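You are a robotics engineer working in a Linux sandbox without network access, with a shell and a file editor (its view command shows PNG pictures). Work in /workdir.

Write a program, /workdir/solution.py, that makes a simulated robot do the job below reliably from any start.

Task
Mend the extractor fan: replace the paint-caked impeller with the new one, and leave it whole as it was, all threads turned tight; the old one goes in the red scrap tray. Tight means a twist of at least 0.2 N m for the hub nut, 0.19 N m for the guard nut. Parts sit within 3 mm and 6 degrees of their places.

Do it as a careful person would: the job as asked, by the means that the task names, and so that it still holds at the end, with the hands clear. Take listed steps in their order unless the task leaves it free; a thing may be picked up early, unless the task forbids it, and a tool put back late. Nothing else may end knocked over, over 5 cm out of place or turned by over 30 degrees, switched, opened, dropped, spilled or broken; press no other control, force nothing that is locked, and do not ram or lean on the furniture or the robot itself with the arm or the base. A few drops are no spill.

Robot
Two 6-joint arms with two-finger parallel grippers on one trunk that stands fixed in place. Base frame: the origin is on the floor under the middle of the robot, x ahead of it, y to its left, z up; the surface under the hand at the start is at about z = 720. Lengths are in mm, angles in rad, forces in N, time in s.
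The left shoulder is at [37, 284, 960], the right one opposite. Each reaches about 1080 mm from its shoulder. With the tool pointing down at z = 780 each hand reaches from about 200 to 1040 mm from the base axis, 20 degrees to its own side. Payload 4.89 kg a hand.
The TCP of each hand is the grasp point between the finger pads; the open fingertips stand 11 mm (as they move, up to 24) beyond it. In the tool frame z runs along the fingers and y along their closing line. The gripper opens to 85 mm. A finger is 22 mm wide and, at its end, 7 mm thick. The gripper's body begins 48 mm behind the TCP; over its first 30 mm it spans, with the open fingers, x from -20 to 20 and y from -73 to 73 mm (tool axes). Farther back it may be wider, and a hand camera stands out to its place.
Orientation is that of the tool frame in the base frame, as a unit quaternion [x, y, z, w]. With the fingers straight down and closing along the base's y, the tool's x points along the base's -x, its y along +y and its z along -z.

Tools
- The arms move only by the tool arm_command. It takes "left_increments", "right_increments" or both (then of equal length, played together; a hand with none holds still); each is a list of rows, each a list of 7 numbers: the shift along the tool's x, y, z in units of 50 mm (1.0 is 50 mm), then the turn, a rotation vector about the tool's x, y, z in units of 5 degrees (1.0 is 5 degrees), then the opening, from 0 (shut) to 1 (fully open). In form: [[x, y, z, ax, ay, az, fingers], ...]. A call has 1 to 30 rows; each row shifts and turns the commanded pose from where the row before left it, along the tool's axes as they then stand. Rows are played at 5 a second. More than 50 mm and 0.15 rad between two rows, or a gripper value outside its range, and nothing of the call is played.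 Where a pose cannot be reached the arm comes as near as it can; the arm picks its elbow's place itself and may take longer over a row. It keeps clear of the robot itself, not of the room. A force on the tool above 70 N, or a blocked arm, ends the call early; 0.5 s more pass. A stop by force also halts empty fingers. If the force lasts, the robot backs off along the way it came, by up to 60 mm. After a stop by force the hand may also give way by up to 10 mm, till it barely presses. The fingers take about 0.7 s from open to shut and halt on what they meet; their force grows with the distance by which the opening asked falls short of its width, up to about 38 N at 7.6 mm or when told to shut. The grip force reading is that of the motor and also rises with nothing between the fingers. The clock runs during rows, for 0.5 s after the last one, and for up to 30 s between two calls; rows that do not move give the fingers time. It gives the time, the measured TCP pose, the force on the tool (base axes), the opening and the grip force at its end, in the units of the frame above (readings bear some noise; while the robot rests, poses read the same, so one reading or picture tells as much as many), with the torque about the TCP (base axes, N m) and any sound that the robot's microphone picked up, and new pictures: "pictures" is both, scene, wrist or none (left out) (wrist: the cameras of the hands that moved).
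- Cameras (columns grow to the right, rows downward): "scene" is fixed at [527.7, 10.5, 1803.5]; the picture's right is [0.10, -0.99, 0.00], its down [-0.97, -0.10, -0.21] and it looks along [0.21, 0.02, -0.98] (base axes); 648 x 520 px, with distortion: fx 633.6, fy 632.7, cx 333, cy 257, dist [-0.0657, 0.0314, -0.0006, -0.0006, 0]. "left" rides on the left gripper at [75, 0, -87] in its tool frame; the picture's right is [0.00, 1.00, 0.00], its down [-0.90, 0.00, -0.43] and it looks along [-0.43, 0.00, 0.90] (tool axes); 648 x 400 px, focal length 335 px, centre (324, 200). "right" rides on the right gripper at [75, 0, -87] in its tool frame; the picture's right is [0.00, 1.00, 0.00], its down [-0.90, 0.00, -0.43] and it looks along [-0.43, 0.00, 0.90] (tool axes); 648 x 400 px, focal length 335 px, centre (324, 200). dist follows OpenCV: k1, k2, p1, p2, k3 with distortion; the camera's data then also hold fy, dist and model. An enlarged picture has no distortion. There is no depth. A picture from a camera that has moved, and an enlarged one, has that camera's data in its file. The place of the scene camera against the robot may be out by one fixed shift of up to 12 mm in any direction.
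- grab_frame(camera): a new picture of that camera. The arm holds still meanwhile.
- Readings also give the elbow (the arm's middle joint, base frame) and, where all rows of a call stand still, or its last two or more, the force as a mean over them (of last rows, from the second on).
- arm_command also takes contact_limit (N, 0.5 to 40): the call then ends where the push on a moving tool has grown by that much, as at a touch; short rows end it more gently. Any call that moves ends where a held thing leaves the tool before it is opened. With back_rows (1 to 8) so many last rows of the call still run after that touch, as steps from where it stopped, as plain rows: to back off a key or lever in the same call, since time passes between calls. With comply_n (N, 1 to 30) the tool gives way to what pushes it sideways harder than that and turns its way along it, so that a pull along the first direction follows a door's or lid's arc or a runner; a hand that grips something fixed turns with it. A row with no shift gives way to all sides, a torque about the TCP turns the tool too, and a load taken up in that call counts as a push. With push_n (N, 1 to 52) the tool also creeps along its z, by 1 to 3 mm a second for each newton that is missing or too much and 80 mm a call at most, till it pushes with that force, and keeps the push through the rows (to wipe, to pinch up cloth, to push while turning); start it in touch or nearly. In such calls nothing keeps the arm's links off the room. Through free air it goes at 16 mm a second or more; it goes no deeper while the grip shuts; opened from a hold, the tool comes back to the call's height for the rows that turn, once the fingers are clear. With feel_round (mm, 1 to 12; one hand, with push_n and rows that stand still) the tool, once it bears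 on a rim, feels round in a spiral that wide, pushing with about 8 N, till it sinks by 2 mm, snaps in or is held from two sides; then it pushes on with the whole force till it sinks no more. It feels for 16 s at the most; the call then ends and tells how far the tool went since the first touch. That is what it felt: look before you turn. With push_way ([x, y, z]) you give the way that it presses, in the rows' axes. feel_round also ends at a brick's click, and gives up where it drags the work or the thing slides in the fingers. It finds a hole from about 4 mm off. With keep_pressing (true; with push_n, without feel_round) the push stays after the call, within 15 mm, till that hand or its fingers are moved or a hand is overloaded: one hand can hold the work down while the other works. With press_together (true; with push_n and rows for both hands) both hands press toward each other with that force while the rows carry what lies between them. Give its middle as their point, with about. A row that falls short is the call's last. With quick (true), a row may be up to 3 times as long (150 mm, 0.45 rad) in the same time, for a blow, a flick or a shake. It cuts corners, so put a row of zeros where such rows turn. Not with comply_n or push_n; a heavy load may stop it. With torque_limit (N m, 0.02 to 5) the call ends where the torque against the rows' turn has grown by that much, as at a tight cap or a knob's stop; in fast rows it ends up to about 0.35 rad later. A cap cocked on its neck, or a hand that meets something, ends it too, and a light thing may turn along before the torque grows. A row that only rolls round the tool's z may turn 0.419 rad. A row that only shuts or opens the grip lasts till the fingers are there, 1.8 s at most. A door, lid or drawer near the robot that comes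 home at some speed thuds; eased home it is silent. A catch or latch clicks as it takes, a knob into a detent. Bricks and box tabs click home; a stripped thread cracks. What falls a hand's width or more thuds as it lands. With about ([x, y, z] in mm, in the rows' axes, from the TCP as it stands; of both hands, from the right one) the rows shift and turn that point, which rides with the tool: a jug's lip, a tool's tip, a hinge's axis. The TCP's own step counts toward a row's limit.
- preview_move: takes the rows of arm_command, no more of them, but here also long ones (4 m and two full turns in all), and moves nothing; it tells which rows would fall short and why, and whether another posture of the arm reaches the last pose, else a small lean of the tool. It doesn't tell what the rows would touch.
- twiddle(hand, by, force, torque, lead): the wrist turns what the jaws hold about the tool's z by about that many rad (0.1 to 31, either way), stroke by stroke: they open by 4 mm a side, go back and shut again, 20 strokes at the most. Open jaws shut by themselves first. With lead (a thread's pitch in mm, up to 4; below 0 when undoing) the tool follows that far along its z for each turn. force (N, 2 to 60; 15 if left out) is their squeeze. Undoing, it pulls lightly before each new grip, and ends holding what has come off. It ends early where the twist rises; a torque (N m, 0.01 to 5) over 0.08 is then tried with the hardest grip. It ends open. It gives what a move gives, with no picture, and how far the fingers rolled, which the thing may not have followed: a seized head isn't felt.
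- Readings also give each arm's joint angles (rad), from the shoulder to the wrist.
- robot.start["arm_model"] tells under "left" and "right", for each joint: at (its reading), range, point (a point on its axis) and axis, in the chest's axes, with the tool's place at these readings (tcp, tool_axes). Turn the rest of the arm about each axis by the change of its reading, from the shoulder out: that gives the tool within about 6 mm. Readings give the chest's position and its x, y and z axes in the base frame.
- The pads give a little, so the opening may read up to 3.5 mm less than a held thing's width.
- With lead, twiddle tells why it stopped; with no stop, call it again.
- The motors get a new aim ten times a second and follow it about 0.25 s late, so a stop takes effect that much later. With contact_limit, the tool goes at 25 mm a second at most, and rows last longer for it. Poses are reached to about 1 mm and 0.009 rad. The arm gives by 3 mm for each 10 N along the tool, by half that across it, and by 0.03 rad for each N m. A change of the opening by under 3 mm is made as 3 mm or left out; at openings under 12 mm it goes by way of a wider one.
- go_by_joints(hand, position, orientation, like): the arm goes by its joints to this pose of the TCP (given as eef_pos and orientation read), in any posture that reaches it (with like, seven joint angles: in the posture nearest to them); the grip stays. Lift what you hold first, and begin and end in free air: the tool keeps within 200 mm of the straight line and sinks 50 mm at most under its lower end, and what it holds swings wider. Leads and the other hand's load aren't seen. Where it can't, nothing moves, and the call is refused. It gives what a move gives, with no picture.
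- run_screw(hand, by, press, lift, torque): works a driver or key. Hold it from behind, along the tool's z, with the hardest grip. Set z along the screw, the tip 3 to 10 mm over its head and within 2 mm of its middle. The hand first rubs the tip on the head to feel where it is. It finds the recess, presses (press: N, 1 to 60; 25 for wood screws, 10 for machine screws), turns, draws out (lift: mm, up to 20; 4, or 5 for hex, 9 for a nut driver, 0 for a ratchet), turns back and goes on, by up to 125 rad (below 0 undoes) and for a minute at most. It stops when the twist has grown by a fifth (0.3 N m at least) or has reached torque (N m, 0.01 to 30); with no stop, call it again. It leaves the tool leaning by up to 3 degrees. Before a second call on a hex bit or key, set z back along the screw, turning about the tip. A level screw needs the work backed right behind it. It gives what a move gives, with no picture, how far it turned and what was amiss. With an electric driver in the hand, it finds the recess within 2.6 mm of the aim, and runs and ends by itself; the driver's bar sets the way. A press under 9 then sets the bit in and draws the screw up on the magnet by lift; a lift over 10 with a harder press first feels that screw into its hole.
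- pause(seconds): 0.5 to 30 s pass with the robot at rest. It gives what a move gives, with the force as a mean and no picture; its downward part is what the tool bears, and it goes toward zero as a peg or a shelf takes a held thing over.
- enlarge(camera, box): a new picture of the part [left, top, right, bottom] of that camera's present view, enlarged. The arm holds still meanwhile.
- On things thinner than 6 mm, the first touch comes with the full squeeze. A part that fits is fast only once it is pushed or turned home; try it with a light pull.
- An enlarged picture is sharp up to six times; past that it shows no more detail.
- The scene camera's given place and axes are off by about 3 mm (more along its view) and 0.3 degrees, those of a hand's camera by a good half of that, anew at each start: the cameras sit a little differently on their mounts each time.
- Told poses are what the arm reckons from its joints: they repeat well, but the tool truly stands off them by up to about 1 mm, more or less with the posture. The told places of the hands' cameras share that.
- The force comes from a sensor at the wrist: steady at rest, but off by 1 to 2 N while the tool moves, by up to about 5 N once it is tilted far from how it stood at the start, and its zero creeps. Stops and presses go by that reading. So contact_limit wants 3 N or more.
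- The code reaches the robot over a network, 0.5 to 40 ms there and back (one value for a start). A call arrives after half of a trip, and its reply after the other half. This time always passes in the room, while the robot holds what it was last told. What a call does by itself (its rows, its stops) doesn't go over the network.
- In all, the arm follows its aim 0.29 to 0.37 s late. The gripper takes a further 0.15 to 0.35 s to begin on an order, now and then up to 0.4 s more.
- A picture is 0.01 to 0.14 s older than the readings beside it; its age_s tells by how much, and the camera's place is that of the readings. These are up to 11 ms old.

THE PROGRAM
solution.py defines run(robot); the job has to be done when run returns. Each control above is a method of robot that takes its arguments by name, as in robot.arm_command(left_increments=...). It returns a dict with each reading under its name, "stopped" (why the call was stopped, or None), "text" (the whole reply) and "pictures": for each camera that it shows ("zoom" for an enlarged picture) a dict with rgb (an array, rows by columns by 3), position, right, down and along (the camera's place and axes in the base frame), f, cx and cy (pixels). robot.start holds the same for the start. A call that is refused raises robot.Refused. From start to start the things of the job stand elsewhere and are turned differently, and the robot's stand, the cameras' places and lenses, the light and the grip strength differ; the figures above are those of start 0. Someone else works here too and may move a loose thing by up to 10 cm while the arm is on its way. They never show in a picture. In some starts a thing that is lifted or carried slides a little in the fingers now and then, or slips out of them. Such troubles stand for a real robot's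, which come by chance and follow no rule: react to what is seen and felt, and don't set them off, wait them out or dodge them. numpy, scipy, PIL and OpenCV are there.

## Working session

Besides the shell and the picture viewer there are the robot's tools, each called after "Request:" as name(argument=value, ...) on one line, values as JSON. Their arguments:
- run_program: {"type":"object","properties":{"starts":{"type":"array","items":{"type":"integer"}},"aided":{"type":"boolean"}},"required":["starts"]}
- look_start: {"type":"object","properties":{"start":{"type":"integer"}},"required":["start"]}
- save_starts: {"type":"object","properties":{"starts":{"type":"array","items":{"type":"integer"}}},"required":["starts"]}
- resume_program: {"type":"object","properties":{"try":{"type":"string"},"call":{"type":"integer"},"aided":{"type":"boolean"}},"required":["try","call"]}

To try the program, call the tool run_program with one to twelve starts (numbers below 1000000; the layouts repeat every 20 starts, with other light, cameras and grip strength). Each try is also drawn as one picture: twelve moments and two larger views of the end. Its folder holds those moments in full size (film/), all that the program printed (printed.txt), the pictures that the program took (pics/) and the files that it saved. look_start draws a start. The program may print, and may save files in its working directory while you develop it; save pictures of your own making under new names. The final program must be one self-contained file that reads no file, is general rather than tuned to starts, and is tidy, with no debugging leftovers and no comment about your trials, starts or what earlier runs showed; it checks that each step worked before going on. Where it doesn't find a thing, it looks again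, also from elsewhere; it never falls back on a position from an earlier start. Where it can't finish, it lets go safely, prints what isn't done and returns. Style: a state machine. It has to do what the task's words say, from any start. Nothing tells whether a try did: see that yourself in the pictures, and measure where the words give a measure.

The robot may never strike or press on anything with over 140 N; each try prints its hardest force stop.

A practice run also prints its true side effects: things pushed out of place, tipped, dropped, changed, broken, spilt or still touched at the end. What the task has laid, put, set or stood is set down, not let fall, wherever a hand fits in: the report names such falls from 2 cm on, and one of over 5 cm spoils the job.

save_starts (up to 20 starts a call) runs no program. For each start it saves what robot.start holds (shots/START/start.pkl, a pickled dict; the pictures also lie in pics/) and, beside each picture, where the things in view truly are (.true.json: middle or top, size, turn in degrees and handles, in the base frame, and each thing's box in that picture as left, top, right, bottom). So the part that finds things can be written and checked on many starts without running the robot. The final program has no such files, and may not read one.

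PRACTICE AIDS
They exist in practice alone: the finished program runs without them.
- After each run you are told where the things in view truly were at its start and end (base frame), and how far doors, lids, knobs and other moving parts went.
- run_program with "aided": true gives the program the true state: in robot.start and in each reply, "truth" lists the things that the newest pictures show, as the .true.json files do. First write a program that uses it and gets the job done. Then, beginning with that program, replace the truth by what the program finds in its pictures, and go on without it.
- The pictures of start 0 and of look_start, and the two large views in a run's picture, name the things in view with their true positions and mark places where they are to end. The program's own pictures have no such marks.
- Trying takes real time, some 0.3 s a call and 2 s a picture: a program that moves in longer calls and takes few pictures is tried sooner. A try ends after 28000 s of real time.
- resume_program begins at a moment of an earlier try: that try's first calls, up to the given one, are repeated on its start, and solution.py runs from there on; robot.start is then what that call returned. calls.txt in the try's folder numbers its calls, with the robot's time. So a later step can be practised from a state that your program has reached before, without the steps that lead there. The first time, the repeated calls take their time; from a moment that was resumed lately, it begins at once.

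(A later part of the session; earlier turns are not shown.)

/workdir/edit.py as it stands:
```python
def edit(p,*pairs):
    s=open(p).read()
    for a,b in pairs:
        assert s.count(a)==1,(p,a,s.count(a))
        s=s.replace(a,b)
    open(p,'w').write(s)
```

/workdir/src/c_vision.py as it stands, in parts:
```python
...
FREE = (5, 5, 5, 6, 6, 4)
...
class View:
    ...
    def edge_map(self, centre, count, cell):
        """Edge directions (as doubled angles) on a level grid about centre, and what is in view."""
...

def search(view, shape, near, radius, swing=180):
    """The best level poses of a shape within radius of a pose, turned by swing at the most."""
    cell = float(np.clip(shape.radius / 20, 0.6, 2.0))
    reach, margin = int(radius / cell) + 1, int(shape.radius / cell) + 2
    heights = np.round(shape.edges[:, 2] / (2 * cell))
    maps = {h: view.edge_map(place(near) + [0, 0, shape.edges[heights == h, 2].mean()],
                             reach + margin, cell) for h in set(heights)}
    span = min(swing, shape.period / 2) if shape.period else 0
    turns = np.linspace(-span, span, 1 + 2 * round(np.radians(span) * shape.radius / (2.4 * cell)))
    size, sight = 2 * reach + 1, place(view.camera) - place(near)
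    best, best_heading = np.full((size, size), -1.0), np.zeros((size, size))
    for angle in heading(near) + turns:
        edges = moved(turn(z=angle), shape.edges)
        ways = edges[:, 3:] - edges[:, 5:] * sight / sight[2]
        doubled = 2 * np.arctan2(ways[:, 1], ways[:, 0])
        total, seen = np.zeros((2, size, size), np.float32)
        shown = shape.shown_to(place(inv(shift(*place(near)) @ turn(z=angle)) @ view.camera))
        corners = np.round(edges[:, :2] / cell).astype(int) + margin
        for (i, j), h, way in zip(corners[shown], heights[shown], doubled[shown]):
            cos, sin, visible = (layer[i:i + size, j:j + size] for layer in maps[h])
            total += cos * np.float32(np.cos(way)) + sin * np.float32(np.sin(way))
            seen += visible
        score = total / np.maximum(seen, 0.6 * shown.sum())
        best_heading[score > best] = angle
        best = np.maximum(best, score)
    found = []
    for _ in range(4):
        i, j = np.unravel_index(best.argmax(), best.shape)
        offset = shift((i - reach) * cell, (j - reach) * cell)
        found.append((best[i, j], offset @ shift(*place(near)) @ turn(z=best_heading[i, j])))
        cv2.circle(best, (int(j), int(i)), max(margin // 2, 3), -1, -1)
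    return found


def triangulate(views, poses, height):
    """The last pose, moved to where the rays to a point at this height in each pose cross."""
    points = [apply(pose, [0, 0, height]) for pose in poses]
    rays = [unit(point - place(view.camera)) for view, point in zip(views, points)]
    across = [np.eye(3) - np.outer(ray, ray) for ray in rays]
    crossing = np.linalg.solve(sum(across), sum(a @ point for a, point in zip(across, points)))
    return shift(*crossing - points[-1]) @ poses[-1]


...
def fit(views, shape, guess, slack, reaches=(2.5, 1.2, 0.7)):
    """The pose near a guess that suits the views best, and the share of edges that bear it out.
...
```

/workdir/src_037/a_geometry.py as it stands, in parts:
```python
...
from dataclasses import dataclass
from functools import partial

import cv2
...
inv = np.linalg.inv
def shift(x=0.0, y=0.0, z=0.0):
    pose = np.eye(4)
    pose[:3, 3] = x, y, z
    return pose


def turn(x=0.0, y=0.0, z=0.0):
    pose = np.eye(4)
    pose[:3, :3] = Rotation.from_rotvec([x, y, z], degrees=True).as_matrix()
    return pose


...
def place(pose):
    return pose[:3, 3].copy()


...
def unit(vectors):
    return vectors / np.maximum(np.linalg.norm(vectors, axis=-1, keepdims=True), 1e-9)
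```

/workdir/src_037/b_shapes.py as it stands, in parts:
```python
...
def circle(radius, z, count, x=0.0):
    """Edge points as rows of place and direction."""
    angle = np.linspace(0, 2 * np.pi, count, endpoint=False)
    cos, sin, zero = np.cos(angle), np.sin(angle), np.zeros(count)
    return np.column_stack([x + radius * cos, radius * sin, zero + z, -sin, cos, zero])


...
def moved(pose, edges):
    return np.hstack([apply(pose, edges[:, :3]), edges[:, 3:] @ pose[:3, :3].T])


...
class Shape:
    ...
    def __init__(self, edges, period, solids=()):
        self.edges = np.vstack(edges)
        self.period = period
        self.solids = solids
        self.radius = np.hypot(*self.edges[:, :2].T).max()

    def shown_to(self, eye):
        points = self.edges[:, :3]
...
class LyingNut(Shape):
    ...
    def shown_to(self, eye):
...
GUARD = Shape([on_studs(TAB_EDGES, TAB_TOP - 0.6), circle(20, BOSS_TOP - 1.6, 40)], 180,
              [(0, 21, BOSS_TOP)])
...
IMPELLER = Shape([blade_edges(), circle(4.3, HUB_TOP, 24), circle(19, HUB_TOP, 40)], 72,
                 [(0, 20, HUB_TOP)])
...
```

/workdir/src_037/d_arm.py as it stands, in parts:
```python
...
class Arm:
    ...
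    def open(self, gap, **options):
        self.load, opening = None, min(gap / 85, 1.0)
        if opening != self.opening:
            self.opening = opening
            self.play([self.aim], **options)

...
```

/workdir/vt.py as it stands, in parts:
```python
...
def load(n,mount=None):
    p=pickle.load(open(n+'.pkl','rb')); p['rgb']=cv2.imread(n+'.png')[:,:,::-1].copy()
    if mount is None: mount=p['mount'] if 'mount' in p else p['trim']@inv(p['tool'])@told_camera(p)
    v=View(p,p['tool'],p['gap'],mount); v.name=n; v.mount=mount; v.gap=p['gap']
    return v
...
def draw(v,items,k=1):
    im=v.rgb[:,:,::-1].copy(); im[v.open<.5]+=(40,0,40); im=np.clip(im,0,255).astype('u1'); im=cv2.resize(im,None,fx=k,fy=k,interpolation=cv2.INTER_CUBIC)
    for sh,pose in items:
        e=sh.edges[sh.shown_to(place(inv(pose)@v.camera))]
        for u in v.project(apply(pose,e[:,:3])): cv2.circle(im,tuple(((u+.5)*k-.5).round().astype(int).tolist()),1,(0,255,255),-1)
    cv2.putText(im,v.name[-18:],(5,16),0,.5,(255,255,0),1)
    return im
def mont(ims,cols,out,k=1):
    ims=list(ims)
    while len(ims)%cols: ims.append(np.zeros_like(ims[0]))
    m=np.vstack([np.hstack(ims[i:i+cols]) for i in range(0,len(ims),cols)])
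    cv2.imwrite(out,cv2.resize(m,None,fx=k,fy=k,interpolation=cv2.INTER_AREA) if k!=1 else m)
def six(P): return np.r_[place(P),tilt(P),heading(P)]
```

```bash
cd /workdir && awk '/DROP second/{c=1} c' runs/039_start31/log.txt | cut -c1-200 | head -60; echo; awk '/DROP hub/{c=1} c' runs/039_start21/log.txt | cut -c1-250 | grep -v search | head -50
```

```text
   DROP second guard nut row 0 hand at [ -57.73 -146.73  133.05]
!! SETBACK drop test 0 : Setback('the second guard nut slipped out of the fingers')
  #221 r _play_drop<open            t=375.9 n1 [ 716.  -241.5  860.8] e [0.1 0.  0.1] [ 0.  0. -0.] F [0.5, 0.1, -1.1] Tz -0.01 gap 45.1 j6 4 
  #222 r _play_drop<release         t=376.8 n1 [ 715.8 -241.1  890.5] e [-0.1  0.5 -0.2] [ 0.  -0.1 -0. ] F [-0.1, 0.2, -0.6] Tz -0.01 gap 45.1 j6 4 
== STATE drop test 0 call 222 real 437
  #223 r _play_drop<travel          t=379.1 n8 [774.  -94.7 891.5] e [ 0.3  0.1 -1.2] [-0.1  0.1 -0.3] F [0.1, 0.4, -1.2] Tz 0.01 gap 45.1 j6 15 
      fit follow_housing<visit_housing BASE_PLATE v [29] [773.84 -95.05 727.75   0.   -89.81] d [ 0.11 -0.29 -0.  ] stray 0.43 share 0.83
  #226 r _play_drop<open            t=381.1 n1 [774.  -94.8 891.6] e [ 0.  -0.1  0.1] [-0.  -0.1  0. ] F [0.2, 0.4, -0.9] Tz 0.01 gap 45.1 j6 15 
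  #227 r _play_drop<travel          t=383.4 n8 [ 716.3 -241.4  917.1] e [0.5 0.4 0.7] [-0.3 -0.2 -0. ] F [-0.6, 1.0, -0.4] Tz 0.01 gap 45.1 j6 39 
  #230 r _play_drop<measure         t=387.4 n11 [ 716.  -242.1  916.3] e [ 0.2 -0.3 -0.1] [0.  0.1 0. ] F [-0.7, 0.8, -1.5] Tz 0.02 gap 45.1 j6 -41 
      search GUARD_NUT[0] v 30 near [ 715.52 -241.45  831.38] best [ 726.32 -251.05  831.38    0.    -89.77] [0.08 0.05 0.02 0.02] 0.0s
      search GUARD_NUT[0] v 31 near [ 715.52 -241.45  831.38] best [ 724.52 -230.65  831.38    0.    -89.77] [0.16 0.1  0.1  0.09] 0.0s
      fit identify<measure GUARD_NUT[0] v [30, 31] [ 715.02 -242.62  858.33    4.74  -89.84] d [ 1.1  -0.66  0.42] stray 1.35 share 0.60
      search GUARD_NUT[1] v 30 near [ 715.52 -241.45  831.38] best [ 703.52 -231.25  831.38    0.    -89.77] [0.05 0.02 0.02 0.02] 0.0s
      search GUARD_NUT[1] v 31 near [ 715.52 -241.45  831.38] best [ 707.72 -246.85  831.38    0.    -89.77] [0.13 0.12 0.11 0.1 ] 0.0s
      fit identify<measure GUARD_NUT[1] v [30, 31] [ 715.63 -237.83  802.22    2.59  -89.78] d [ 0.99 -0.22  0.3 ] stray 1.06 share 0.29
      search GUARD_NUT[2] v 30 near [ 715.52 -241.45  831.38] best [ 703.84 -232.52  831.38    0.    -34.39] [0.13 0.12 0.03 0.03] 0.2s
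      search GUARD_NUT[2] v 31 near [ 715.52 -241.45  831.38] best [ 709.33 -229.77  831.38    0.    -89.77] [0.22 0.2  0.2  0.19] 0.2s
      fit identify<measure GUARD_NUT[2] v [30, 31] [ 705.52 -230.43  835.96    4.68  -90.43] d [0.08 1.36 0.9 ] stray 2.02 share 0.40
  #233 r _play_drop<travel          t=391.2 n8 [ 651.9 -241.7  906.1] e [0.1 0.  0.4] [ 0.3 -0.1  0.3] F [0.5, 0.4, -0.1] Tz 0.02 gap 45.1 j6 4 
  #234 r _play_drop<open            t=392.7 n1 [ 651.3 -242.6  906. ] e [-0.6 -0.9 -0.1] [ 0. -0.  0.] F [0.4, 0.8, 0.0] Tz 0.0 gap 85.3 j6 4 
      search GUARD_NUT[0] v 32 near [ 715.52 -241.45  723.75] best [ 840.92 -160.45  723.75    0.    -89.77] [0.24 0.22 0.22 0.22] 0.1s
      search GUARD_NUT[1] v 32 near [ 715.52 -241.45  723.75] best [ 820.52 -145.45  723.75    0.    -89.77] [0.2  0.19 0.19 0.18] 0.1s
      search GUARD_NUT[2] v 32 near [ 715.52 -241.45  723.75] best [ 830.95 -186.48  723.75    0.    -96.69] [0.39 0.39 0.37 0.37] 1.3s
      search GUARD_NUT[2] v 32 near [ 830.95 -186.48  723.75] best [ 830.26 -181.67  723.75    0.     90.23] [0.44 0.31 0.3  0.08] 0.1s
      search GUARD_NUT[2] v 32 near [ 834.39 -117.77  723.75] best [ 838.51 -111.59  723.75    0.   -179.77] [ 0.35  0.27  0.25 -1.  ] 0.1s
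      search GUARD_NUT[2] v 32 near [ 828.2  -137.01  723.75] best [ 822.02 -139.07  723.75    0.   -179.77] [0.21 0.2  0.12 0.1 ] 0.1s
      search GUARD_NUT[2] v 32 near [ 837.13 -181.67  723.75] best [ 830.95 -181.67  723.75    0.     90.23] [ 0.41  0.33 -1.   -1.  ] 0.1s
  #237 r _play_drop<travel          t=397.1 n4 [ 612.1 -202.   905.2] e [ 0.3 -0.3 -0.5] [-0.2  0.1 -0.3] F [-0.7, 0.9, -0.5] Tz 0.0 gap 85.3 j6 9 
      search GUARD_NUT[0] v 33 near [ 675.52 -201.45  723.75] best [781.72 -93.45 723.75   0.   -89.77] [0.23 0.22 0.22 0.21] 0.1s
      search GUARD_NUT[1] v 33 near [ 675.52 -201.45  723.75] best [782.32 -94.65 723.75   0.   -89.77] [0.28 0.26 0.26 0.23] 0.1s
      search GUARD_NUT[2] v 33 near [ 675.52 -201.45  723.75] best [798.51 -88.77 723.75   0.    -6.69] [0.37 0.35 0.35 0.34] 1.3s
      search GUARD_NUT[2] v 33 near [798.51 -88.77 723.75] best [800.57 -86.71 723.75   0.     7.15] [ 0.33  0.07  0.07 -0.  ] 0.1s
      search GUARD_NUT[2] v 33 near [810.19 -84.64 723.75] best [812.25 -86.71 723.75   0.    21.  ] [ 0.31  0.2   0.12 -0.02] 0.1s
      search GUARD_NUT[2] v 33 near [ 779.27 -180.84  723.75] best [ 779.27 -180.84  723.75    0.     -6.69] [0.4  0.22 0.21 0.17] 0.1s
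      search GUARD_NUT[2] v 33 near [ 793.01 -198.7   723.75] best [ 792.32 -198.7   723.75    0.    -89.77] [0.34 0.22 0.22 0.22] 0.1s
  #240 r _play_drop<travel          t=402.3 n8 [ 651.8 -371.7  906.5] e [-0.   0.   0.8] [0.1 0.1 0.3] F [0.1, 0.7, -0.7] Tz 0.01 gap 85.3 j6 -9 
      search GUARD_NUT[0] v 34 near [ 715.52 -371.45  723.75] best [ 618.92 -426.65  723.75    0.    -89.77] [0.41 0.4  0.31 0.31] 0.0s
      search GUARD_NUT[0] v 34 near [ 618.92 -426.65  723.75] best [ 618.92 -426.65  723.75    0.    -89.77] [0.42 0.15 0.1  0.1 ] 0.0s
      search GUARD_NUT[0] v 34 near [ 618.92 -466.85  723.75] best [ 618.92 -466.85  723.75    0.    -89.77] [0.4  0.13 0.11 0.09] 0.0s
      search GUARD_NUT[0] v 34 near [ 618.92 -491.45  723.75] best [ 618.92 -491.45  723.75    0.    -89.77] [0.31 0.14 0.11 0.06] 0.0s
      search GUARD_NUT[0] v 34 near [ 618.92 -457.25  723.75] best [ 618.92 -457.25  723.75    0.    -89.77] [0.31 0.17 0.11 0.05] 0.0s
      search GUARD_NUT[1] v 34 near [ 715.52 -371.45  723.75] best [ 619.52 -495.65  723.75    0.    -89.77] [0.35 0.35 0.34 0.26] 0.1s
      search GUARD_NUT[1] v 34 near [ 619.52 -495.65  723.75] best [ 619.52 -495.65  723.75    0.    -89.77] [0.35 0.13 0.12 0.08] 0.0s
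      search GUARD_NUT[1] v 34 near [ 618.92 -466.85  723.75] best [ 618.92 -466.85  723.75    0.    -89.77] [0.35 0.13 0.08 0.06] 0.0s
      search GUARD_NUT[1] v 34 near [ 619.52 -427.85  723.75] best [ 619.52 -427.85  723.75    0.    -89.77] [0.34 0.15 0.12 0.01] 0.0s
      search GUARD_NUT[2] v 34 near [ 715.52 -371.45  723.75] best [ 620.01 -491.69  723.75    0.      0.23] [0.38 0.36 0.31 0.27] 1.4s
      search GUARD_NUT[2] v 34 near [ 620.01 -491.69  723.75] best [ 619.33 -491.69  723.75    0.     -6.69] [0.43 0.3  0.24 0.23] 0.1s
      search GUARD_NUT[2] v 34 near [ 620.01 -429.85  723.75] best [ 619.33 -432.6   723.75    0.      0.23] [0.44 0.37 0.19 0.15] 0.1s
      search GUARD_NUT[2] v 34 near [ 749.87 -503.37  723.75] best [ 750.56 -503.37  723.75    0.    173.31] [0.28 0.19 0.07 0.06] 0.1s
  #243 r _play_drop<travel          t=408.2 n11 [ 653.4 -111.6  905. ] e [ 1.6  0.1 -0.7] [ 0.   0.  -0.3] F [-0.3, 0.6, -0.4] Tz 0.0 gap 85.3 j6 16 
      search GUARD_NUT[0] v 35 near [ 715.52 -111.45  723.75] best [ 840.32 -206.25  723.75    0.    -89.77] [0.3  0.28 0.27 0.26] 0.0s
      search GUARD_NUT[1] v 35 near [ 715.52 -111.45  723.75] best [762.32 -78.45 723.75   0.   -89.77] [0.35 0.28 0.28 0.26] 0.1s
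      search GUARD_NUT[1] v 35 near [762.32 -78.45 723.75] best [762.32 -78.45 723.75   0.   -89.77] [ 0.34  0.04  0.04 -0.01] 0.0s
      search GUARD_NUT[2] v 35 near [ 715.52 -111.45  723.75] best [ 842.63 -152.68  723.75    0.     90.23] [0.5  0.49 0.47 0.46] 1.4s
      search GUARD_NUT[2] v 35 near [ 842.63 -152.68  723.75] best [ 843.32 -154.05  723.75    0.     83.31] [0.45 0.38 0.38 0.35] 0.1s
      search GUARD_NUT[2] v 35 near [ 840.57 -141.    723.75] best [ 839.2  -138.93  723.75    0.     -6.69] [ 0.53  0.39  0.38 -1.  ] 0.1s
      search GUARD_NUT[2] v 35 near [839.2  -37.24 723.75] best [838.51 -37.93 723.75   0.    -6.69] [0.46 0.29 0.24 0.22] 0.1s
      search GUARD_NUT[2] v 35 near [ 837.13 -163.67  723.75] best [ 834.39 -165.04  723.75    0.     76.38] [0.39 0.37 0.33 0.3 ] 0.1s
      fit recognise<find GUARD_NUT[2] v [35] [ 841.94 -139.31  721.13    2.63   -6.5 ] d [ 2.75 -0.38 -2.62] stray 4.82 share 0.79

   DROP hub nut row 0 hand at [-74.94 -29.95 132.51]
!! SETBACK drop test 0 : Setback('the hub nut slipped out of the fingers')
  #326 r _play_drop<open            t=538.1 n1 [749.6 -74.6 859.9] e [0.  0.1 0.2] [ 0. -0. -0.] F [-0.1, -0.2, -0.2] Tz -0.01 gap 45.4 j6 16 
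  #327 r _play_drop<release         t=538.9 n1 [749.8 -74.9 890. ] e [ 0.3 -0.1  0.3] [-0. -0.  0.] F [0.7, -0.4, -0.7] Tz -0.02 gap 45.4 j6 16 
== STATE drop test 0 call 327 real 643
  #328 r _play_drop<travel          t=540.6 n5 [824.5 -44.8 892.4] e [-0.  -0.1  0. ] [ 0.   0.2 -0.3] F [-0.5, -0.4, -0.7] Tz -0.01 gap 45.4 j6 17 
      fit follow_housing<visit_housing BASE_PLATE v [42] [824.29 -44.74 727.39   0.   -89.98] d [-0.25  0.01 -0.  ] stray 0.30 share 1.00
  #331 r _play_drop<open            t=542.5 n1 [824.5 -44.8 892.4] e [0. 0. 0.] [ 0.  0. -0.] F [-0.7, -0.3, -0.9] Tz -0.01 gap 45.4 j6 17 
  #332 r _play_drop<travel          t=545.7 n13 [750.1 -75.  914.3] e [ 0.5 -0.4 -0.3] [-0.2  0.   0. ] F [0.1, -0.2, -0.4] Tz -0.01 gap 45.4 j6 -63 
  #335 r _play_drop<measure         t=549.5 n11 [749.6 -74.6 915. ] e [-0.   0.   0.4] [ 0.2 -0.4 -0.1] F [-0.1, -0.4, -0.9] Tz -0.01 gap 44.6 j6 17 
      fit identify<measure HUB_NUT[0] v [43, 44] [761.39 -65.3  821.26   1.85 -89.86] d [-0.05 -0.93  2.76] stray 2.91 share 0.27
      fit identify<measure HUB_NUT[1] v [43, 44] [753.89 -77.68 845.64   1.55 -89.82] d [-0.34 -0.46  1.24] stray 1.59 share 0.26
      fit identify<measure HUB_NUT[2] v [43, 44] [ 750.55  -74.12  822.51    2.41 -176.93] d [0.1  0.53 0.51] stray 1.72 share 0.16
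  #338 r _play_drop<travel          t=552.8 n5 [686.3 -75.5 906.4] e [ 0.1 -0.2  0.1] [-0.1 -0.1 -0. ] F [0.6, -0.1, 0.2] Tz -0.01 gap 45.4 j6 18 
  #339 r _play_drop<open            t=554.2 n1 [686.3 -75.5 906.5] e [0.  0.  0.1] [-0. -0. -0.] F [0.3, -0.3, 0.1] Tz 0.0 gap 85.3 j6 18 
      fit recognise<find HUB_NUT[2] v [45] [881.81 -38.24 722.2    2.41   1.23] d [ 1.82 -1.38 -1.19] stray 2.85 share 0.41
      fit recognise<find HUB_NUT[2] v [45] [828.39 -44.32 780.06   3.94   3.21] d [ 0.9  -0.16  0.67] stray 1.61 share 0.98
  #342 r _play_drop<open            t=560.3 n1 [686.3 -75.5 906.5] e [0.  0.  0.1] [-0. -0. -0.] F [0.4, -0.5, 0.2] Tz -0.01 gap 46.1 j6 18 
  #343 r _play_drop<travel          t=563.5 n13 [822.6 -42.9 864.3] e [-0.   0.9  0.1] [ 0.1  0.1 -0. ] F [-0.7, -0.5, -0.3] Tz 0.0 gap 46.1 j6 -62 
  #346 r _play_drop<measure         t=567.2 n10 [822.3 -44.  864.8] e [-0.3 -0.2  0.6] [ 0.  -0.1  0. ] F [-0.1, -0.1, -0.9] Tz -0.01 gap 46.1 j6 18 
      fit identify<measure HUB_NUT[0] v [46, 47] [825.2  -44.62 784.83   1.53   3.19] d [ 0.51  0.49 -0.15] stray 0.72 share 0.92
      fit identify<measure HUB_NUT[1] v [46, 47] [828.38 -42.78 785.69  14.66   2.37] d [ 3.92  2.2  -0.03] stray 4.49 share 0.46
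      fit identify<measure HUB_NUT[2] v [46, 47] [824.88 -44.4  782.09   5.99 177.85] d [ 0.45  0.8  -1.96] stray 4.27 share 0.57
  #349 r _play_drop<grip            t=571.9 n13 [824.4 -45.3 814. ] e [-0.4 -0.5 -0.1] [-0.1  0.1  0. ] F [0.2, -0.1, 0.2] Tz -0.01 gap 46.1 j6 17 
      fit grip<pick HUB_NUT[0] v [48] [825.21 -45.18 784.91   0.1    3.19] d [ 0.37 -0.36  0.08] stray 0.52 share 1.00
  #352 r _play_drop<open            t=574.8 n1 [824.3 -45.  814.2] e [-0.5 -0.2  0.1] [0. 0. 0.] F [0.3, 1.5, 0.4] Tz 0.02 gap 25.9 j6 17 
            T hub nut (825.0, -45.0, 794.0, 69.0, 0)
      fit grip<pick HUB_NUT[0] v [49] [825.17 -45.17 784.88   0.09   3.19] d [ 0.34 -0.34  0.05] stray 0.48 share 1.00
  #355 r _play_drop<lift            t=576.9 n10 [824.4 -45.  814.2] e [  0.1   0.  -45.5] [0.  0.1 0. ] F [-0.9, 0.0, 0.1] Tz 0.02 gap 25.9 j6 17 stopped in row 3 (right hand): the force on the tool changed by as much as was asked; the 
!! SETBACK drop test 0 : Setback('the hub nut caught on something')
  #356 r _play_drop<is_fast         t=578.2 n9 [824.4 -45.  814.2] e [ 0.  0. -8.] [0. 0. 0.] F [-0.6, -0.5, 0.5] Tz 0.02 gap 25.9 j6 17 stopped in row 4 (right hand): the force on the tool changed by as much as was asked; the 
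  #357 r _play_drop<is_fast         t=579.6 n9 [824.4 -45.  814.2] e [ 0.  0. -8.] [0. 0. 0.] F [-0.9, -0.3, 0.2] Tz 0.03 gap 25.9 j6 17 stopped in row 5 (right hand): the force on the tool changed by as much as was asked; the 
  #358 r _play_drop<open            t=581.0 n1 [824.4 -45.  814.2] e [0. 0. 0.] [0. 0. 0.] F [-0.1, -0.1, 0.4] Tz 0.0 gap 46.1 j6 17 
  #359 r _play_drop<release         t=581.9 n1 [824.2 -44.9 844.5] e [-0.3  0.1  0.3] [0. 0. 0.] F [-0.3, -0.3, -1.3] Tz -0.03 gap 46.1 j6 17 
== STATE drop test 0 call 359 real 689
  #360 r _play_drop<travel          t=583.3 n4 [824.8 -44.7 892.6] e [0.3 0.  0.2] [ 0.  -0.2  0. ] F [0.3, -0.3, -0.5] Tz -0.03 gap 46.1 j6 17 
      fit follow_housing<visit_housing BASE_PLATE v [50] [824.78 -45.   727.39   0.   -89.92] d [ 0.24 -0.25 -0.  ] stray 0.40 share 0.95
  #363 r _play_drop<open            t=585.1 n1 [824.6 -44.8 892.4] e [-0.2 -0.1 -0.2] [0. 0. 0.] F [-0.1, -0.6, -0.3] Tz -0.03 gap 46.1 j6 17 
  #364 r _play_drop<travel          t=588.3 n13 [824.9 -45.8 869.5] e [-0.3 -0.6  0.3] [0.3 0.2 0.3] F [0.1, -0.5, 0.1] Tz 0.0 gap 46.1 j6 -63 
  #367 r _play_drop<measure         t=592.2 n11 [825.6 -44.8 868.9] e [ 0.4  0.4 -0.3] [-0.1  0.1 -0.1] F [-0.4, -0.3, -0.5] Tz -0.02 gap 46.1 j6 17 
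      fit identify<measure HUB_NUT[0] v [51, 52] [825.31 -44.58 784.94   1.74   3.19] d [0.54 0.06 0.87] stray 1.02 share 0.98
      fit identify<measure HUB_NUT[1] v [51, 52] [828.36 -43.21 785.45  13.54   2.58] d [3.15 1.96 0.58] stray 3.75 share 0.54
      fit identify<measure HUB_NUT[2] v [51, 52] [ 824.36  -44.97  782.87    7.33 -174.83] d [-0.44 -0.43  0.62] stray 3.25 share 0.56
  #370 r _play_drop<grip            t=597.1 n14 [825.4 -44.8 813.7] e [ 0.4  0.1 -0.5] [-0.1  0.1  0.1] F [0.3, -0.3, -0.2] Tz -0.01 gap 46.1 j6 17 
      fit grip<pick HUB_NUT[0] v [53] [825.13 -45.17 785.     0.09   3.18] d [ 0.18 -0.27  0.07] stray 0.33 share 1.00
  #373 r _play_drop<open            t=600.0 n1 [825.4 -44.9 813.8] e [ 0.4  0.  -0.4] [-0.1  0.1  0.1] F [0.3, -0.6, 0.1] Tz 0.01 gap 25.9 j6 17 
      fit grip<pick HUB_NUT[0] v [54] [825.11 -45.12 784.98   0.09   3.19] d [ 0.16 -0.21  0.05] stray 0.27 share 1.00
  #376 r _play_drop<lift            t=602.1 n10 [825.4 -45.  813.8] e [  0.   -0.1 -45.4] [ 0.  0. -0.] F [-0.1, -0.5, -0.3] Tz 0.0 gap 25.9 j6 17 stopped in row 3 (right hand): the force on the tool changed by as much as was asked; the 
            T hub nut (825.0, -45.0, 794.0, 68.0, 0)
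!! SETBACK drop test 0 : Setback('the hub nut caught on something')
```

```bash
cd /workdir && tail -n +412 runs/039_start28/log.txt | cut -c1-200 | grep -v "^  #" | head -36; echo; tail -n +266 runs/039_start22/log.txt | cut -c1-200 | head -32; python3 - <<'E'
import cv2, numpy as np,glob,re
ims=[]
for s,l in ((22,266),(28,412),(23,430),(29,378),(27,695),(32,383)):
    t=''.join(open('runs/039_start%d/log.txt'%s).readlines()[l:])
    n=int(re.search(r'near \[[^\]]* 72\d\.\d+ *\]',t) and re.search(r'v (\d+) near \[[^\]]* 72\d\.\d+ *\]',t)[1])
    ims.append(cv2.resize(cv2.imread('runs/039_start%d/v/%03d.png'%(s,n)),(648,400))); print(s,n)
cv2.imwrite('/tmp/m.png',np.vstack([np.hstack(ims[i:i+2]) for i in (0,2,4)]))
E
```

```text
            T fan guard (826.0, -154.0, 817.0, -90.0, 9)
   DROP guard row 11 hand at [ -0.39  -0.56 133.76]
!! SETBACK drop test 2 : Setback('the guard slipped out of the fingers')
== STATE drop test 2 call 363 real 619
      fit follow_housing<visit_housing BASE_PLATE v [66] [825.3  -94.98 728.04   0.   -89.8 ] d [ 0.1   0.06 -0.  ] stray 0.56 share 0.98
      search GUARD v 67 near [824.64 -95.41 830.66] best [ 820.64  -87.41  830.66    0.   -118.09] [ 0.27 -1.   -1.   -1.  ] 0.1s
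      search GUARD v 68 near [824.64 -95.41 830.66] best [ 810.64 -107.41  830.66    0.    -92.78] [ 0.23 -1.   -1.   -1.  ] 0.1s
      fit identify<measure GUARD v [67, 68] [ 824.97 -109.04  788.04    4.58  -92.88] d [-0.67 -0.47  0.15] stray 2.46 share 0.37
      search GUARD v 69 near [824.64 -95.41 724.04] best [ 888.64 -177.41  724.04    0.    -61.84] [0.36 0.35 0.34 0.33] 0.4s
      search GUARD v 69 near [ 888.64 -177.41  724.04] best [ 888.64 -177.41  724.04    0.    -61.84] [ 0.36 -1.   -1.   -1.  ] 0.1s
      search GUARD v 69 near [ 904.64 -245.41  724.04] best [ 904.64 -245.41  724.04    0.    -50.59] [ 0.35 -1.   -1.   -1.  ] 0.1s
      search GUARD v 69 near [950.64  52.59 724.04] best [ 950.64   52.59  724.04    0.   -154.65] [ 0.34 -1.   -1.   -1.  ] 0.1s
      search GUARD v 69 near [848.64 -67.41 724.04] best [ 848.64  -67.41  724.04    0.   -106.84] [ 0.33 -1.   -1.   -1.  ] 0.1s
      search GUARD v 69 near [824.64 -95.41 802.04] best [ 828.64 -155.41  802.04    0.    -50.59] [0.56 0.37 0.34 0.33] 0.4s
      search GUARD v 69 near [ 828.64 -155.41  802.04] best [ 828.64 -155.41  802.04    0.    -50.59] [ 0.56 -1.   -1.   -1.  ] 0.1s
      search GUARD v 69 near [768.64 -75.41 802.04] best [ 770.64  -75.41  802.04    0.   -129.34] [ 0.37 -1.   -1.   -1.  ] 0.1s
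      search GUARD v 69 near [ 924.64 -249.41  802.04] best [ 924.64 -247.41  802.04    0.   -177.15] [ 0.33 -1.   -1.   -1.  ] 0.1s
      search GUARD v 69 near [794.64  84.59 802.04] best [794.64  84.59 802.04   0.    -8.4 ] [ 0.33 -1.   -1.   -1.  ] 0.1s
      fit recognise<find GUARD v [69] [ 830.94 -156.99  800.69    7.89  -52.46] d [ 2.3  -1.58 -1.35] stray 15.15 share 0.77
      search GUARD v 70 near [ 830.94 -156.99  800.69] best [ 828.94 -156.99  800.69    0.    -86.21] [ 0.71 -1.   -1.   -1.  ] 0.1s
      search GUARD v 71 near [ 830.94 -156.99  800.69] best [ 828.94 -162.99  800.69    0.    -86.21] [ 0.59 -1.   -1.   -1.  ] 0.1s
      fit identify<measure GUARD v [70, 71] [ 832.46 -160.73  794.11    0.25  -85.62] d [-0.41  1.13  2.85] stray 3.55 share 0.32
      search GUARD v 69 near [824.64 -95.41 811.04] best [ 824.64 -151.41  811.04    0.    -70.28] [0.55 0.38 0.36 0.33] 0.3s
      search GUARD v 69 near [ 824.64 -151.41  811.04] best [ 824.64 -151.41  811.04    0.    -70.28] [ 0.55 -1.   -1.   -1.  ] 0.1s
      search GUARD v 69 near [792.64  78.59 811.04] best [792.64  78.59 811.04   0.    -8.4 ] [ 0.38 -1.   -1.   -1.  ] 0.1s
      search GUARD v 69 near [ 900.64 -193.41  811.04] best [ 900.64 -193.41  811.04    0.    -47.78] [ 0.36 -1.   -1.   -1.  ] 0.1s
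      search GUARD v 69 near [ 918.64 -255.41  811.04] best [ 918.64 -255.41  811.04    0.     -5.59] [ 0.33 -1.   -1.   -1.  ] 0.1s
      fit recognise<find GUARD v [69] [ 822.65 -153.5   811.53    5.6   -73.67] d [-1.99 -2.08  0.49] stray 11.82 share 0.76
      search GUARD v 72 near [ 822.65 -153.5   811.53] best [ 826.65 -155.5   811.53    0.    -87.73] [ 0.5 -1.  -1.  -1. ] 0.1s
      search GUARD v 73 near [ 822.65 -153.5   811.53] best [ 830.65 -159.5   811.53    0.    -90.54] [ 0.5 -1.  -1.  -1. ] 0.1s
      fit identify<measure GUARD v [72, 73] [ 829.98 -158.22  808.07    4.11  -90.65] d [ 0.45  0.39 -0.6 ] stray 3.59 share 0.30
      search GUARD v 74 near [784.64 -55.41 724.04] best [ 890.64 -177.41  724.04    0.    -59.03] [0.45 0.34 0.33 0.3 ] 0.4s
      search GUARD v 74 near [ 890.64 -177.41  724.04] best [ 890.64 -177.41  724.04    0.    -59.03] [ 0.45 -1.   -1.   -1.  ] 0.1s
      search GUARD v 74 near [ 888.64 -233.41  724.04] best [ 888.64 -233.41  724.04    0.    -73.09] [ 0.34 -1.   -1.   -1.  ] 0.1s
      search GUARD v 74 near [ 948.64 -195.41  724.04] best [ 948.64 -195.41  724.04    0.    -78.72] [ 0.33 -1.   -1.   -1.  ] 0.1s
      search GUARD v 74 near [760.64 110.59 724.04] best [ 760.64  110.59  724.04    0.   -177.15] [ 0.3 -1.  -1.  -1. ] 0.1s

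            T fan guard (823.0, -230.0, 790.0, -91.0, 34)
   DROP guard row 9 hand at [ -0.88 -25.88 134.11]
!! SETBACK drop test 0 : Setback('the guard slipped out of the fingers')
  #230 r _play_drop<open            t=382.8 n1 [ 824.1 -120.1  862.1] e [ 0.1 -0.4  0. ] [ 0.2  0.1 -0.1] F [0.1, 0.2, 0.1] Tz 0.0 gap 45.1 j6 12 
  #231 r _play_drop<release         t=383.6 n1 [ 824.3 -120.5  891.7] e [ 0.2 -1.  -0.4] [ 0.2  0.1 -0.1] F [-0.1, 0.5, -0.4] Tz -0.01 gap 45.1 j6 12 
== STATE drop test 0 call 231 real 465
  #232 r _play_drop<travel          t=384.9 n3 [825.1 -94.7 892.7] e [ 0.1 -0.5 -0.2] [ 0.1 -0.1  0. ] F [0.0, 0.3, -0.2] Tz -0.01 gap 45.1 j6 14 
      fit follow_housing<visit_housing BASE_PLATE v [32] [824.98 -93.72 727.89   0.   -89.62] d [-0.01  0.5  -0.  ] stray 0.51 share 0.89
  #235 r _play_drop<open            t=387.4 n1 [825.2 -94.8 893.1] e [ 0.1 -0.1  0.4] [0.3 0.2 0. ] F [-0.1, -0.1, 0.0] Tz -0.01 gap 60.5 j6 14 
  #236 r _play_drop<travel          t=390.4 n12 [ 825.3 -120.6  916.7] e [ 0.2 -0.1  0.1] [ 0.3 -0.1  0.2] F [0.1, 0.2, -0.1] Tz -0.01 gap 60.5 j6 92 
  #239 r _play_drop<measure         t=394.1 n10 [ 825.2 -120.4  916.6] e [ 0.1  0.1 -0. ] [-0.3  0.2 -0. ] F [-0.3, 0.1, -0.3] Tz 0.0 gap 60.5 j6 12 
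      search GUARD v 33 near [ 824.46 -120.32  830.54] best [ 814.46 -108.32  830.54    0.    -98.28] [ 0.29 -1.   -1.   -1.  ] 0.1s
      search GUARD v 34 near [ 824.46 -120.32  830.54] best [ 828.46 -122.32  830.54    0.   -123.59] [ 0.26 -1.   -1.   -1.  ] 0.1s
      fit identify<measure GUARD v [33, 34] [ 819.37 -115.25  833.47    0.85 -124.28] d [-0.67  0.   -0.06] stray 1.80 share 0.41
  #242 r _play_drop<travel          t=397.5 n7 [ 730.5 -120.5  992.3] e [-0.   0.   0.1] [ 0.   0.3 -0.1] F [0.4, 0.1, -0.1] Tz -0.01 gap 60.5 j6 14 
  #243 r _play_drop<open            t=398.9 n1 [ 730.6 -120.4  992.2] e [ 0.1  0.1 -0.1] [-0. -0.  0.] F [0.3, -0.1, -0.1] Tz -0.02 gap 85.1 j6 14 
      search GUARD v 35 near [ 824.46 -120.32  723.89] best [ 864.46  -52.32  723.89    0.   -109.53] [0.4  0.34 0.32 0.32] 0.4s
      search GUARD v 35 near [864.46 -52.32 723.89] best [ 864.46  -52.32  723.89    0.   -109.53] [ 0.4 -1.  -1.  -1. ] 0.1s
      search GUARD v 35 near [ 998.46 -264.32  723.89] best [ 998.46 -264.32  723.89    0.    -44.84] [ 0.34 -1.   -1.   -1.  ] 0.1s
      search GUARD v 35 near [ 900.46 -230.32  723.89] best [ 900.46 -230.32  723.89    0.    -33.59] [ 0.32 -1.   -1.   -1.  ] 0.1s
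      search GUARD v 35 near [ 886.46 -108.32  723.89] best [ 886.46 -108.32  723.89    0.   -174.22] [ 0.32 -1.   -1.   -1.  ] 0.1s
      search GUARD v 35 near [ 824.46 -120.32  801.89] best [ 876.46  -30.32  801.89    0.   -132.03] [0.49 0.4  0.38 0.34] 0.4s
      search GUARD v 35 near [876.46 -30.32 801.89] best [ 876.46  -30.32  801.89    0.   -132.03] [ 0.49 -1.   -1.   -1.  ] 0.1s
      search GUARD v 35 near [ 968.46 -206.32  801.89] best [ 968.46 -206.32  801.89    0.    -84.22] [ 0.42 -1.   -1.   -1.  ] 0.1s
      search GUARD v 35 near [ 850.46 -204.32  801.89] best [ 850.46 -204.32  801.89    0.    -44.84] [ 0.38 -1.   -1.   -1.  ] 0.1s
      search GUARD v 35 near [ 996.46 -254.32  801.89] best [ 992.46 -252.32  801.89    0.   -115.15] [ 0.35 -1.   -1.   -1.  ] 0.1s
      fit recognise<find GUARD v [35] [ 876.49  -31.55  802.45    0.82 -131.69] d [ 0.03 -1.23  0.56] stray 1.72 share 0.35
      search GUARD v 35 near [ 824.46 -120.32  810.89] best [ 874.46  -34.32  810.89    0.   -134.84] [0.53 0.41 0.37 0.36] 0.3s
      search GUARD v 35 near [874.46 -34.32 810.89] best [ 874.46  -34.32  810.89    0.   -134.84] [ 0.53 -1.   -1.   -1.  ] 0.1s
      search GUARD v 35 near [ 844.46 -202.32  810.89] best [ 844.46 -202.32  810.89    0.    -44.84] [ 0.41 -1.   -1.   -1.  ] 0.1s
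      search GUARD v 35 near [ 958.46 -204.32  810.89] best [ 958.46 -204.32  810.89    0.    -84.22] [ 0.38 -1.   -1.   -1.  ] 0.1s
      search GUARD v 35 near [766.46 -82.32 810.89] best [ 766.46  -82.32  810.89    0.   -126.4 ] [ 0.36 -1.   -1.   -1.  ] 0.1s
22 35
28 69
23 60
29 45
27 88
32 53
```

View /tmp/m.png

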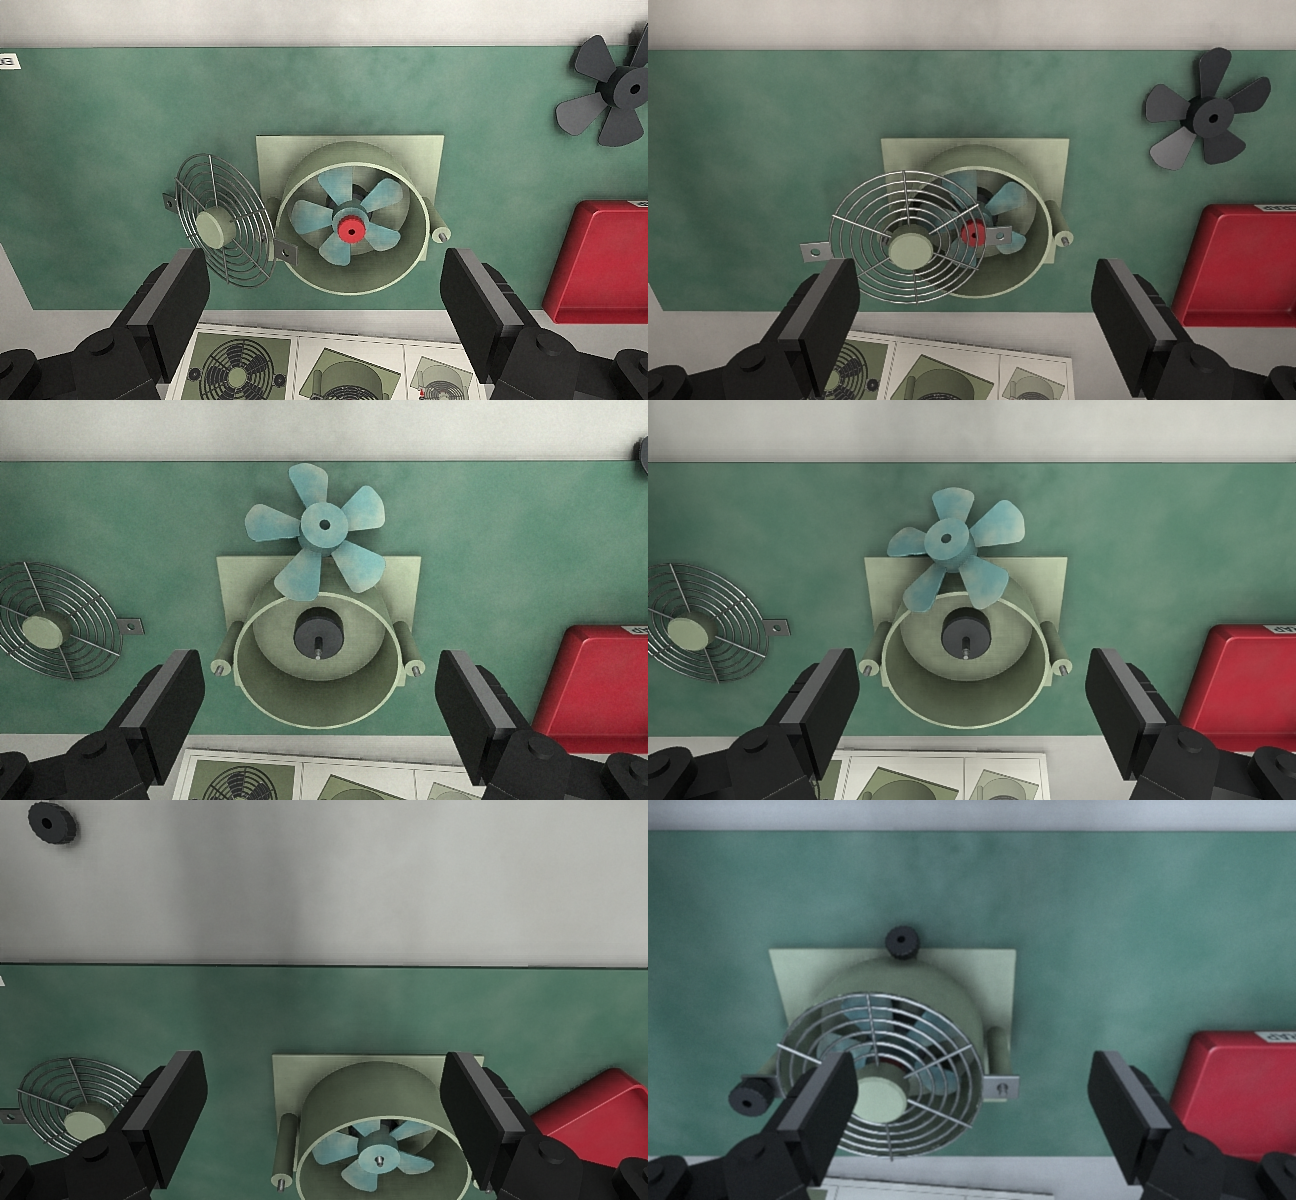

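```bash
cd /workdir && grep -B3 "SETBACK.*fell short" runs/039_start22/log.txt | cut -c1-200 | head -5; grep -B2 "SETBACK.*not show clearly" runs/039_start23/log.txt | cut -c1-200 | head -3;  python3 - <<'E'
from edit import edit
edit('src/a_geometry.py',("from functools import partial\n","from functools import cache, partial\n"))
s=open('src/c_vision.py').read()
a=s.index('def search('); b=s.index('def triangulate(')
new='''def search(view, shape, near, radius, swing=180):
    """The best poses of a shape within radius of a pose and as high, turned by swing at most."""
    cell = float(np.clip(shape.radius / 20, 0.6, 2.0))
    reach, margin = int(radius / cell) + 1, int(np.hypot(shape.radius, shape.height) / cell) + 2
    layers = cache(lambda k: view.edge_map(place(near) + [0, 0, k * cell], reach + margin, cell))
    span = min(swing, shape.period / 2) if shape.period else 0
    turns = np.linspace(-span, span, 1 + 2 * round(np.radians(span) * shape.radius / (2.4 * cell)))
    size, sight = 2 * reach + 1, place(view.camera) - place(near)
    best, best_turn = np.full((size, size), -1.0), np.zeros((size, size))
    for angle in turns:
        pose = near @ turn(z=angle)
        shown = shape.edges[shape.shown_to(place(inv(pose) @ view.camera))]
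        edges = moved(shift(*-place(pose)) @ pose, shown)
        ways = edges[:, 3:] - edges[:, 5:] * sight / sight[2]
        doubled = 2 * np.arctan2(ways[:, 1], ways[:, 0])
        corners = np.round(edges[:, :3] / cell).astype(int) + [margin, margin, 0]
        total, seen = np.zeros((2, size, size), np.float32)
        for (i, j, k), way in zip(corners, doubled):
            cos, sin, visible = (layer[i:i + size, j:j + size] for layer in layers(k))
            total += cos * np.float32(np.cos(way)) + sin * np.float32(np.sin(way))
            seen += visible
        score = total / np.maximum(seen, 0.6 * len(edges))
        best_turn[score > best] = angle
        best = np.maximum(best, score)
    found = []
    for _ in range(4):
        i, j = np.unravel_index(best.argmax(), best.shape)
        offset = shift((i - reach) * cell, (j - reach) * cell)
        found.append((best[i, j], offset @ near @ turn(z=best_turn[i, j])))
        cv2.circle(best, (int(j), int(i)), max(int(shape.radius / cell / 2), 3), -1, -1)
    return found


'''
open('src/c_vision.py','w').write(s[:a]+new+s[b:])
edit('src/b_shapes.py',("        self.radius = np.hypot(*self.edges[:, :2].T).max()\n","        self.radius = np.hypot(*self.edges[:, :2].T).max()\n        self.height = self.edges[:, 2].max()\n"))
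E
cat > exp/tilt1.py <<'E'
import sys; sys.path.insert(0,'/workdir'); exec(open('/workdir/vt.py').read())
def hill(view,shape,score,pose):
    for step in (2,1):
        for _ in range(6):
            ray=unit(place(view.camera)-place(pose))
            T=[shift(*s*step*5*ray)@pose for s in (1,-1)]+[pose@turn(**{a:s*step*4}) for a in 'xy' for s in (1,-1)]
            b=max((search(view,shape,t,6,8)[0] for t in T),key=lambda c:c[0])
            if b[0]<=score: break
            score,pose=b
    return score,pose
cases=[(22,35,GUARD,(824.5,-120),(823,-230,790,34)),(28,69,GUARD,(824.6,-95),(826,-154,817,9)),(23,60,IMPELLER,(760,-45),(709,-44,771,38)),(29,45,IMPELLER,(720,-95),(671,-109,775,49))]
ims=[]
for s,n,shape,xy,truth in cases:
    v=load('runs/039_start%d/v/%03d'%(s,n)); t0=time.time()
    H=[shift(*xy,z) for z in (724,802)]+[shift(*xy,728+min(shape.radius*np.sin(np.radians(t)),60))@turn(z=d)@turn(y=t) for t in (20,40) for d in range(0,360,45)]
    C=sorted([(*c,i) for i,h in enumerate(H) for c in search(v,shape,h,130+shape.radius/2)[:2]],key=lambda c:-c[0])
    print(s,'truth',truth,'%.1fs'%(time.time()-t0))
    R=[]
    for sc,p,i in C[:6]:
        s2,p2=hill(v,shape,sc,p); p3,q=fit([v],shape,p2,FREE,(4,2,1)); R.append((s2,p3))
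        print('  ',i,'%.2f'%sc,six(p),'-> %.2f'%s2,six(p2),'fit',six(p3),'%.2f'%q)
    print('%.1fs'%(time.time()-t0)); ims.append(draw(v,[(shape,max(R,key=lambda r:r[0])[1])]))
mont(ims,2,'/tmp/m.png')
E
python3 exp/tilt1.py
```

```text
  #261 r _play_drop<open            t=430.2 n1 [ 840.3 -121.5  991.4] e [-0.2  0.2  0.3] [-0.  -0.1  0. ] F [-0.4, 0.0, -0.2] Tz -0.01 gap 60.5 j6 12 
  #262 r _play_drop<travel          t=431.7 n13 [ 908.1 -147.   965.3] e [-205.6   75.    78.1] [-3.2 -0.1 12.2] F [0.0, -0.1, -0.6] Tz 0.0 gap 60.5 j6 13 
  #263 r _play_drop<travel          t=432.7 n10 [ 909.9 -148.5  963.5] e [-203.8   73.5   76.3] [-3.2 -0.2 12.1] F [0.0, 0.3, -0.1] Tz -0.01 gap 60.5 j6 13 
!! SETBACK drop test 0 : Setback('the right arm fell short of its goal')
--
      search BASE_PLATE v 71 near [739.37 114.57 727.71] best [739.37 118.57 727.71   0.   -90.13] [ 0.48 -1.   -1.   -1.  ] 0.1s
      fit recognise<find BASE_PLATE v [71] [826.05 -45.06 725.55   0.19 -89.9 ] d [ 0.68  0.38 -2.16] stray 2.55 share 0.84
!! SETBACK drop test 1 : Setback('the housing does not show clearly')
22 truth (823, -230, 790, 34) 16.0s
   10 0.51 [ 930.5 -238.   788.    40.   -72.4] -> 0.87 [ 934.51 -243.96  787.99   47.47  -81.68] fit [ 933.6  -246.23  788.55   46.13  -81.72] 0.80
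   6 0.50 [ 872.5  -172.    761.63   20.    105.91] -> 0.50 [ 872.5  -172.    761.63   20.    105.91] fit [ 871.46 -172.03  766.16   23.6   104.27] 0.53
   10 0.48 [ 940.5  -298.    788.     40.     46.97] -> 0.89 [ 934.15 -305.91  794.55   42.77   41.72] fit [ 934.71 -305.61  793.93   42.99   39.92] 0.86
   1 0.48 [874.5  -28.   802.     0.    50.63] -> 0.55 [872.54 -26.54 809.62  17.67  52.68] fit [874.49 -26.47 813.32  25.63  55.13] 0.34
   16 0.47 [ 820.5  -218.    788.     40.    -27.11] -> 0.52 [ 815.81 -217.22  796.38   37.9   -31.84] fit [ 817.03 -217.69  798.11   36.19  -31.62] 0.64
   9 0.44 [ 840.5   -54.    761.63   20.   -121.75] -> 0.46 [ 828.68  -55.58  778.67   27.83 -119.38] fit [ 828.1   -55.77  779.4    29.24 -119.22] 0.64
34.9s
28 truth (826, -154, 817, 9) 16.5s
   1 0.57 [ 830.6  -155.    802.      0.    -50.63] -> 0.59 [ 830.6  -155.    802.      4.01  -50.62] fit [ 831.08 -157.13  800.53    8.33  -52.55] 0.78
   14 0.53 [ 848.6  -153.    788.     40.     98.66] -> 0.67 [ 844.31 -154.56  800.26   39.1   103.74] fit [ 845.41 -154.23  800.63   41.04  102.27] 0.60
   5 0.53 [ 860.6  -171.    761.63   20.    111.21] -> 0.54 [ 864.6  -171.    761.63   30.93  108.75] fit [ 865.15 -170.5   762.12   33.4   107.69] 0.58
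   10 0.51 [ 894.6 -169.   788.    40.    60.4] -> 0.84 [ 908.06 -180.05  776.77   46.63   60.4 ] fit [ 908.66 -180.91  773.86   49.19   60.12] 0.95
   12 0.50 [ 840.6  -171.    788.     40.     93.67] -> 0.55 [ 842.6  -171.    788.     40.27   93.67] fit [ 843.78 -172.71  788.06   39.03   94.75] 0.51
   13 0.49 [ 846.6  -163.    788.     40.    103.31] -> 0.57 [ 845.16 -163.13  796.18   41.84  106.35] fit [ 846.   -162.28  797.13   41.16  107.84] 0.64
33.0s
23 truth (709, -44, 771, 38) 7.2s
   14 0.55 [ 716.    -39.    767.92   40.   -168.32] -> 0.84 [ 717.85  -43.33  753.42   34.56 -166.36] fit [ 716.93  -43.32  760.18   37.32 -165.13] 0.99
   5 0.51 [712.   -45.   749.24  20.   115.93] -> 0.75 [718.   -43.   749.24  31.86 114.27] fit [716.95 -43.32 760.07  37.29 110.73] 1.00
   6 0.50 [ 714.    -39.    749.24   20.   -170.43] -> 0.77 [ 716.16  -44.6   763.73   37.2  -163.83] fit [ 716.86  -43.33  760.56   37.4  -165.08] 0.99
   13 0.48 [712.   -49.   767.92  40.   112.02] -> 0.75 [716.57 -45.29 758.26  36.32 111.33] fit [716.89 -43.33 760.39  37.36 110.71] 0.99
   7 0.41 [ 712.    -33.    749.24   20.   -101.89] -> 0.81 [717.4  -42.8  758.89  36.38 -99.69] fit [ 716.89  -43.32  760.42   37.38 -100.59] 0.99
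   4 0.40 [706.   -47.   749.24  20.   123.11] -> 0.82 [717.46 -42.8  758.91  38.77 110.49] fit [716.89 -43.33 760.43  37.39 110.7 ] 0.99
32.0s
29 truth (671, -109, 775, 49) 6.9s
   15 0.46 [674.   -99.   767.92  40.   -96.34] -> 0.71 [ 680.   -101.    767.92   50.67  -88.57] fit [ 679.02 -102.34  769.39   49.02  -89.81] 0.98
   14 0.42 [ 676.   -109.    767.92   40.   -174.13] -> 0.75 [ 680.   -103.    767.92   49.04 -176.58] fit [ 679.03 -102.35  769.37   49.   -179.04] 0.98
   10 0.39 [ 882.   -217.    767.92   40.    -17.4 ] -> 0.64 [ 882.   -219.    767.92   40.    -27.21] fit [ 883.56 -212.43  766.36   40.05  -26.75] 0.61
   7 0.35 [ 672.   -103.    749.24   20.   -106.53] -> 0.76 [ 679.58 -102.34  763.56   45.41  -90.35] fit [ 679.06 -102.35  769.25   48.98  -89.83] 0.98
   2 0.33 [ 658.   -109.    749.24   20.     14.33] -> 0.33 [ 658.   -109.    749.24   20.     14.33] fit [ 658.19 -111.7   747.67   19.89   14.22] 0.41
   8 0.33 [ 666.   -101.    749.24   20.   -109.07] -> 0.78 [ 679.58 -102.34  763.56   46.99  -89.7 ] fit [ 679.05 -102.35  769.26   48.98  -89.84] 0.98
30.1s
```

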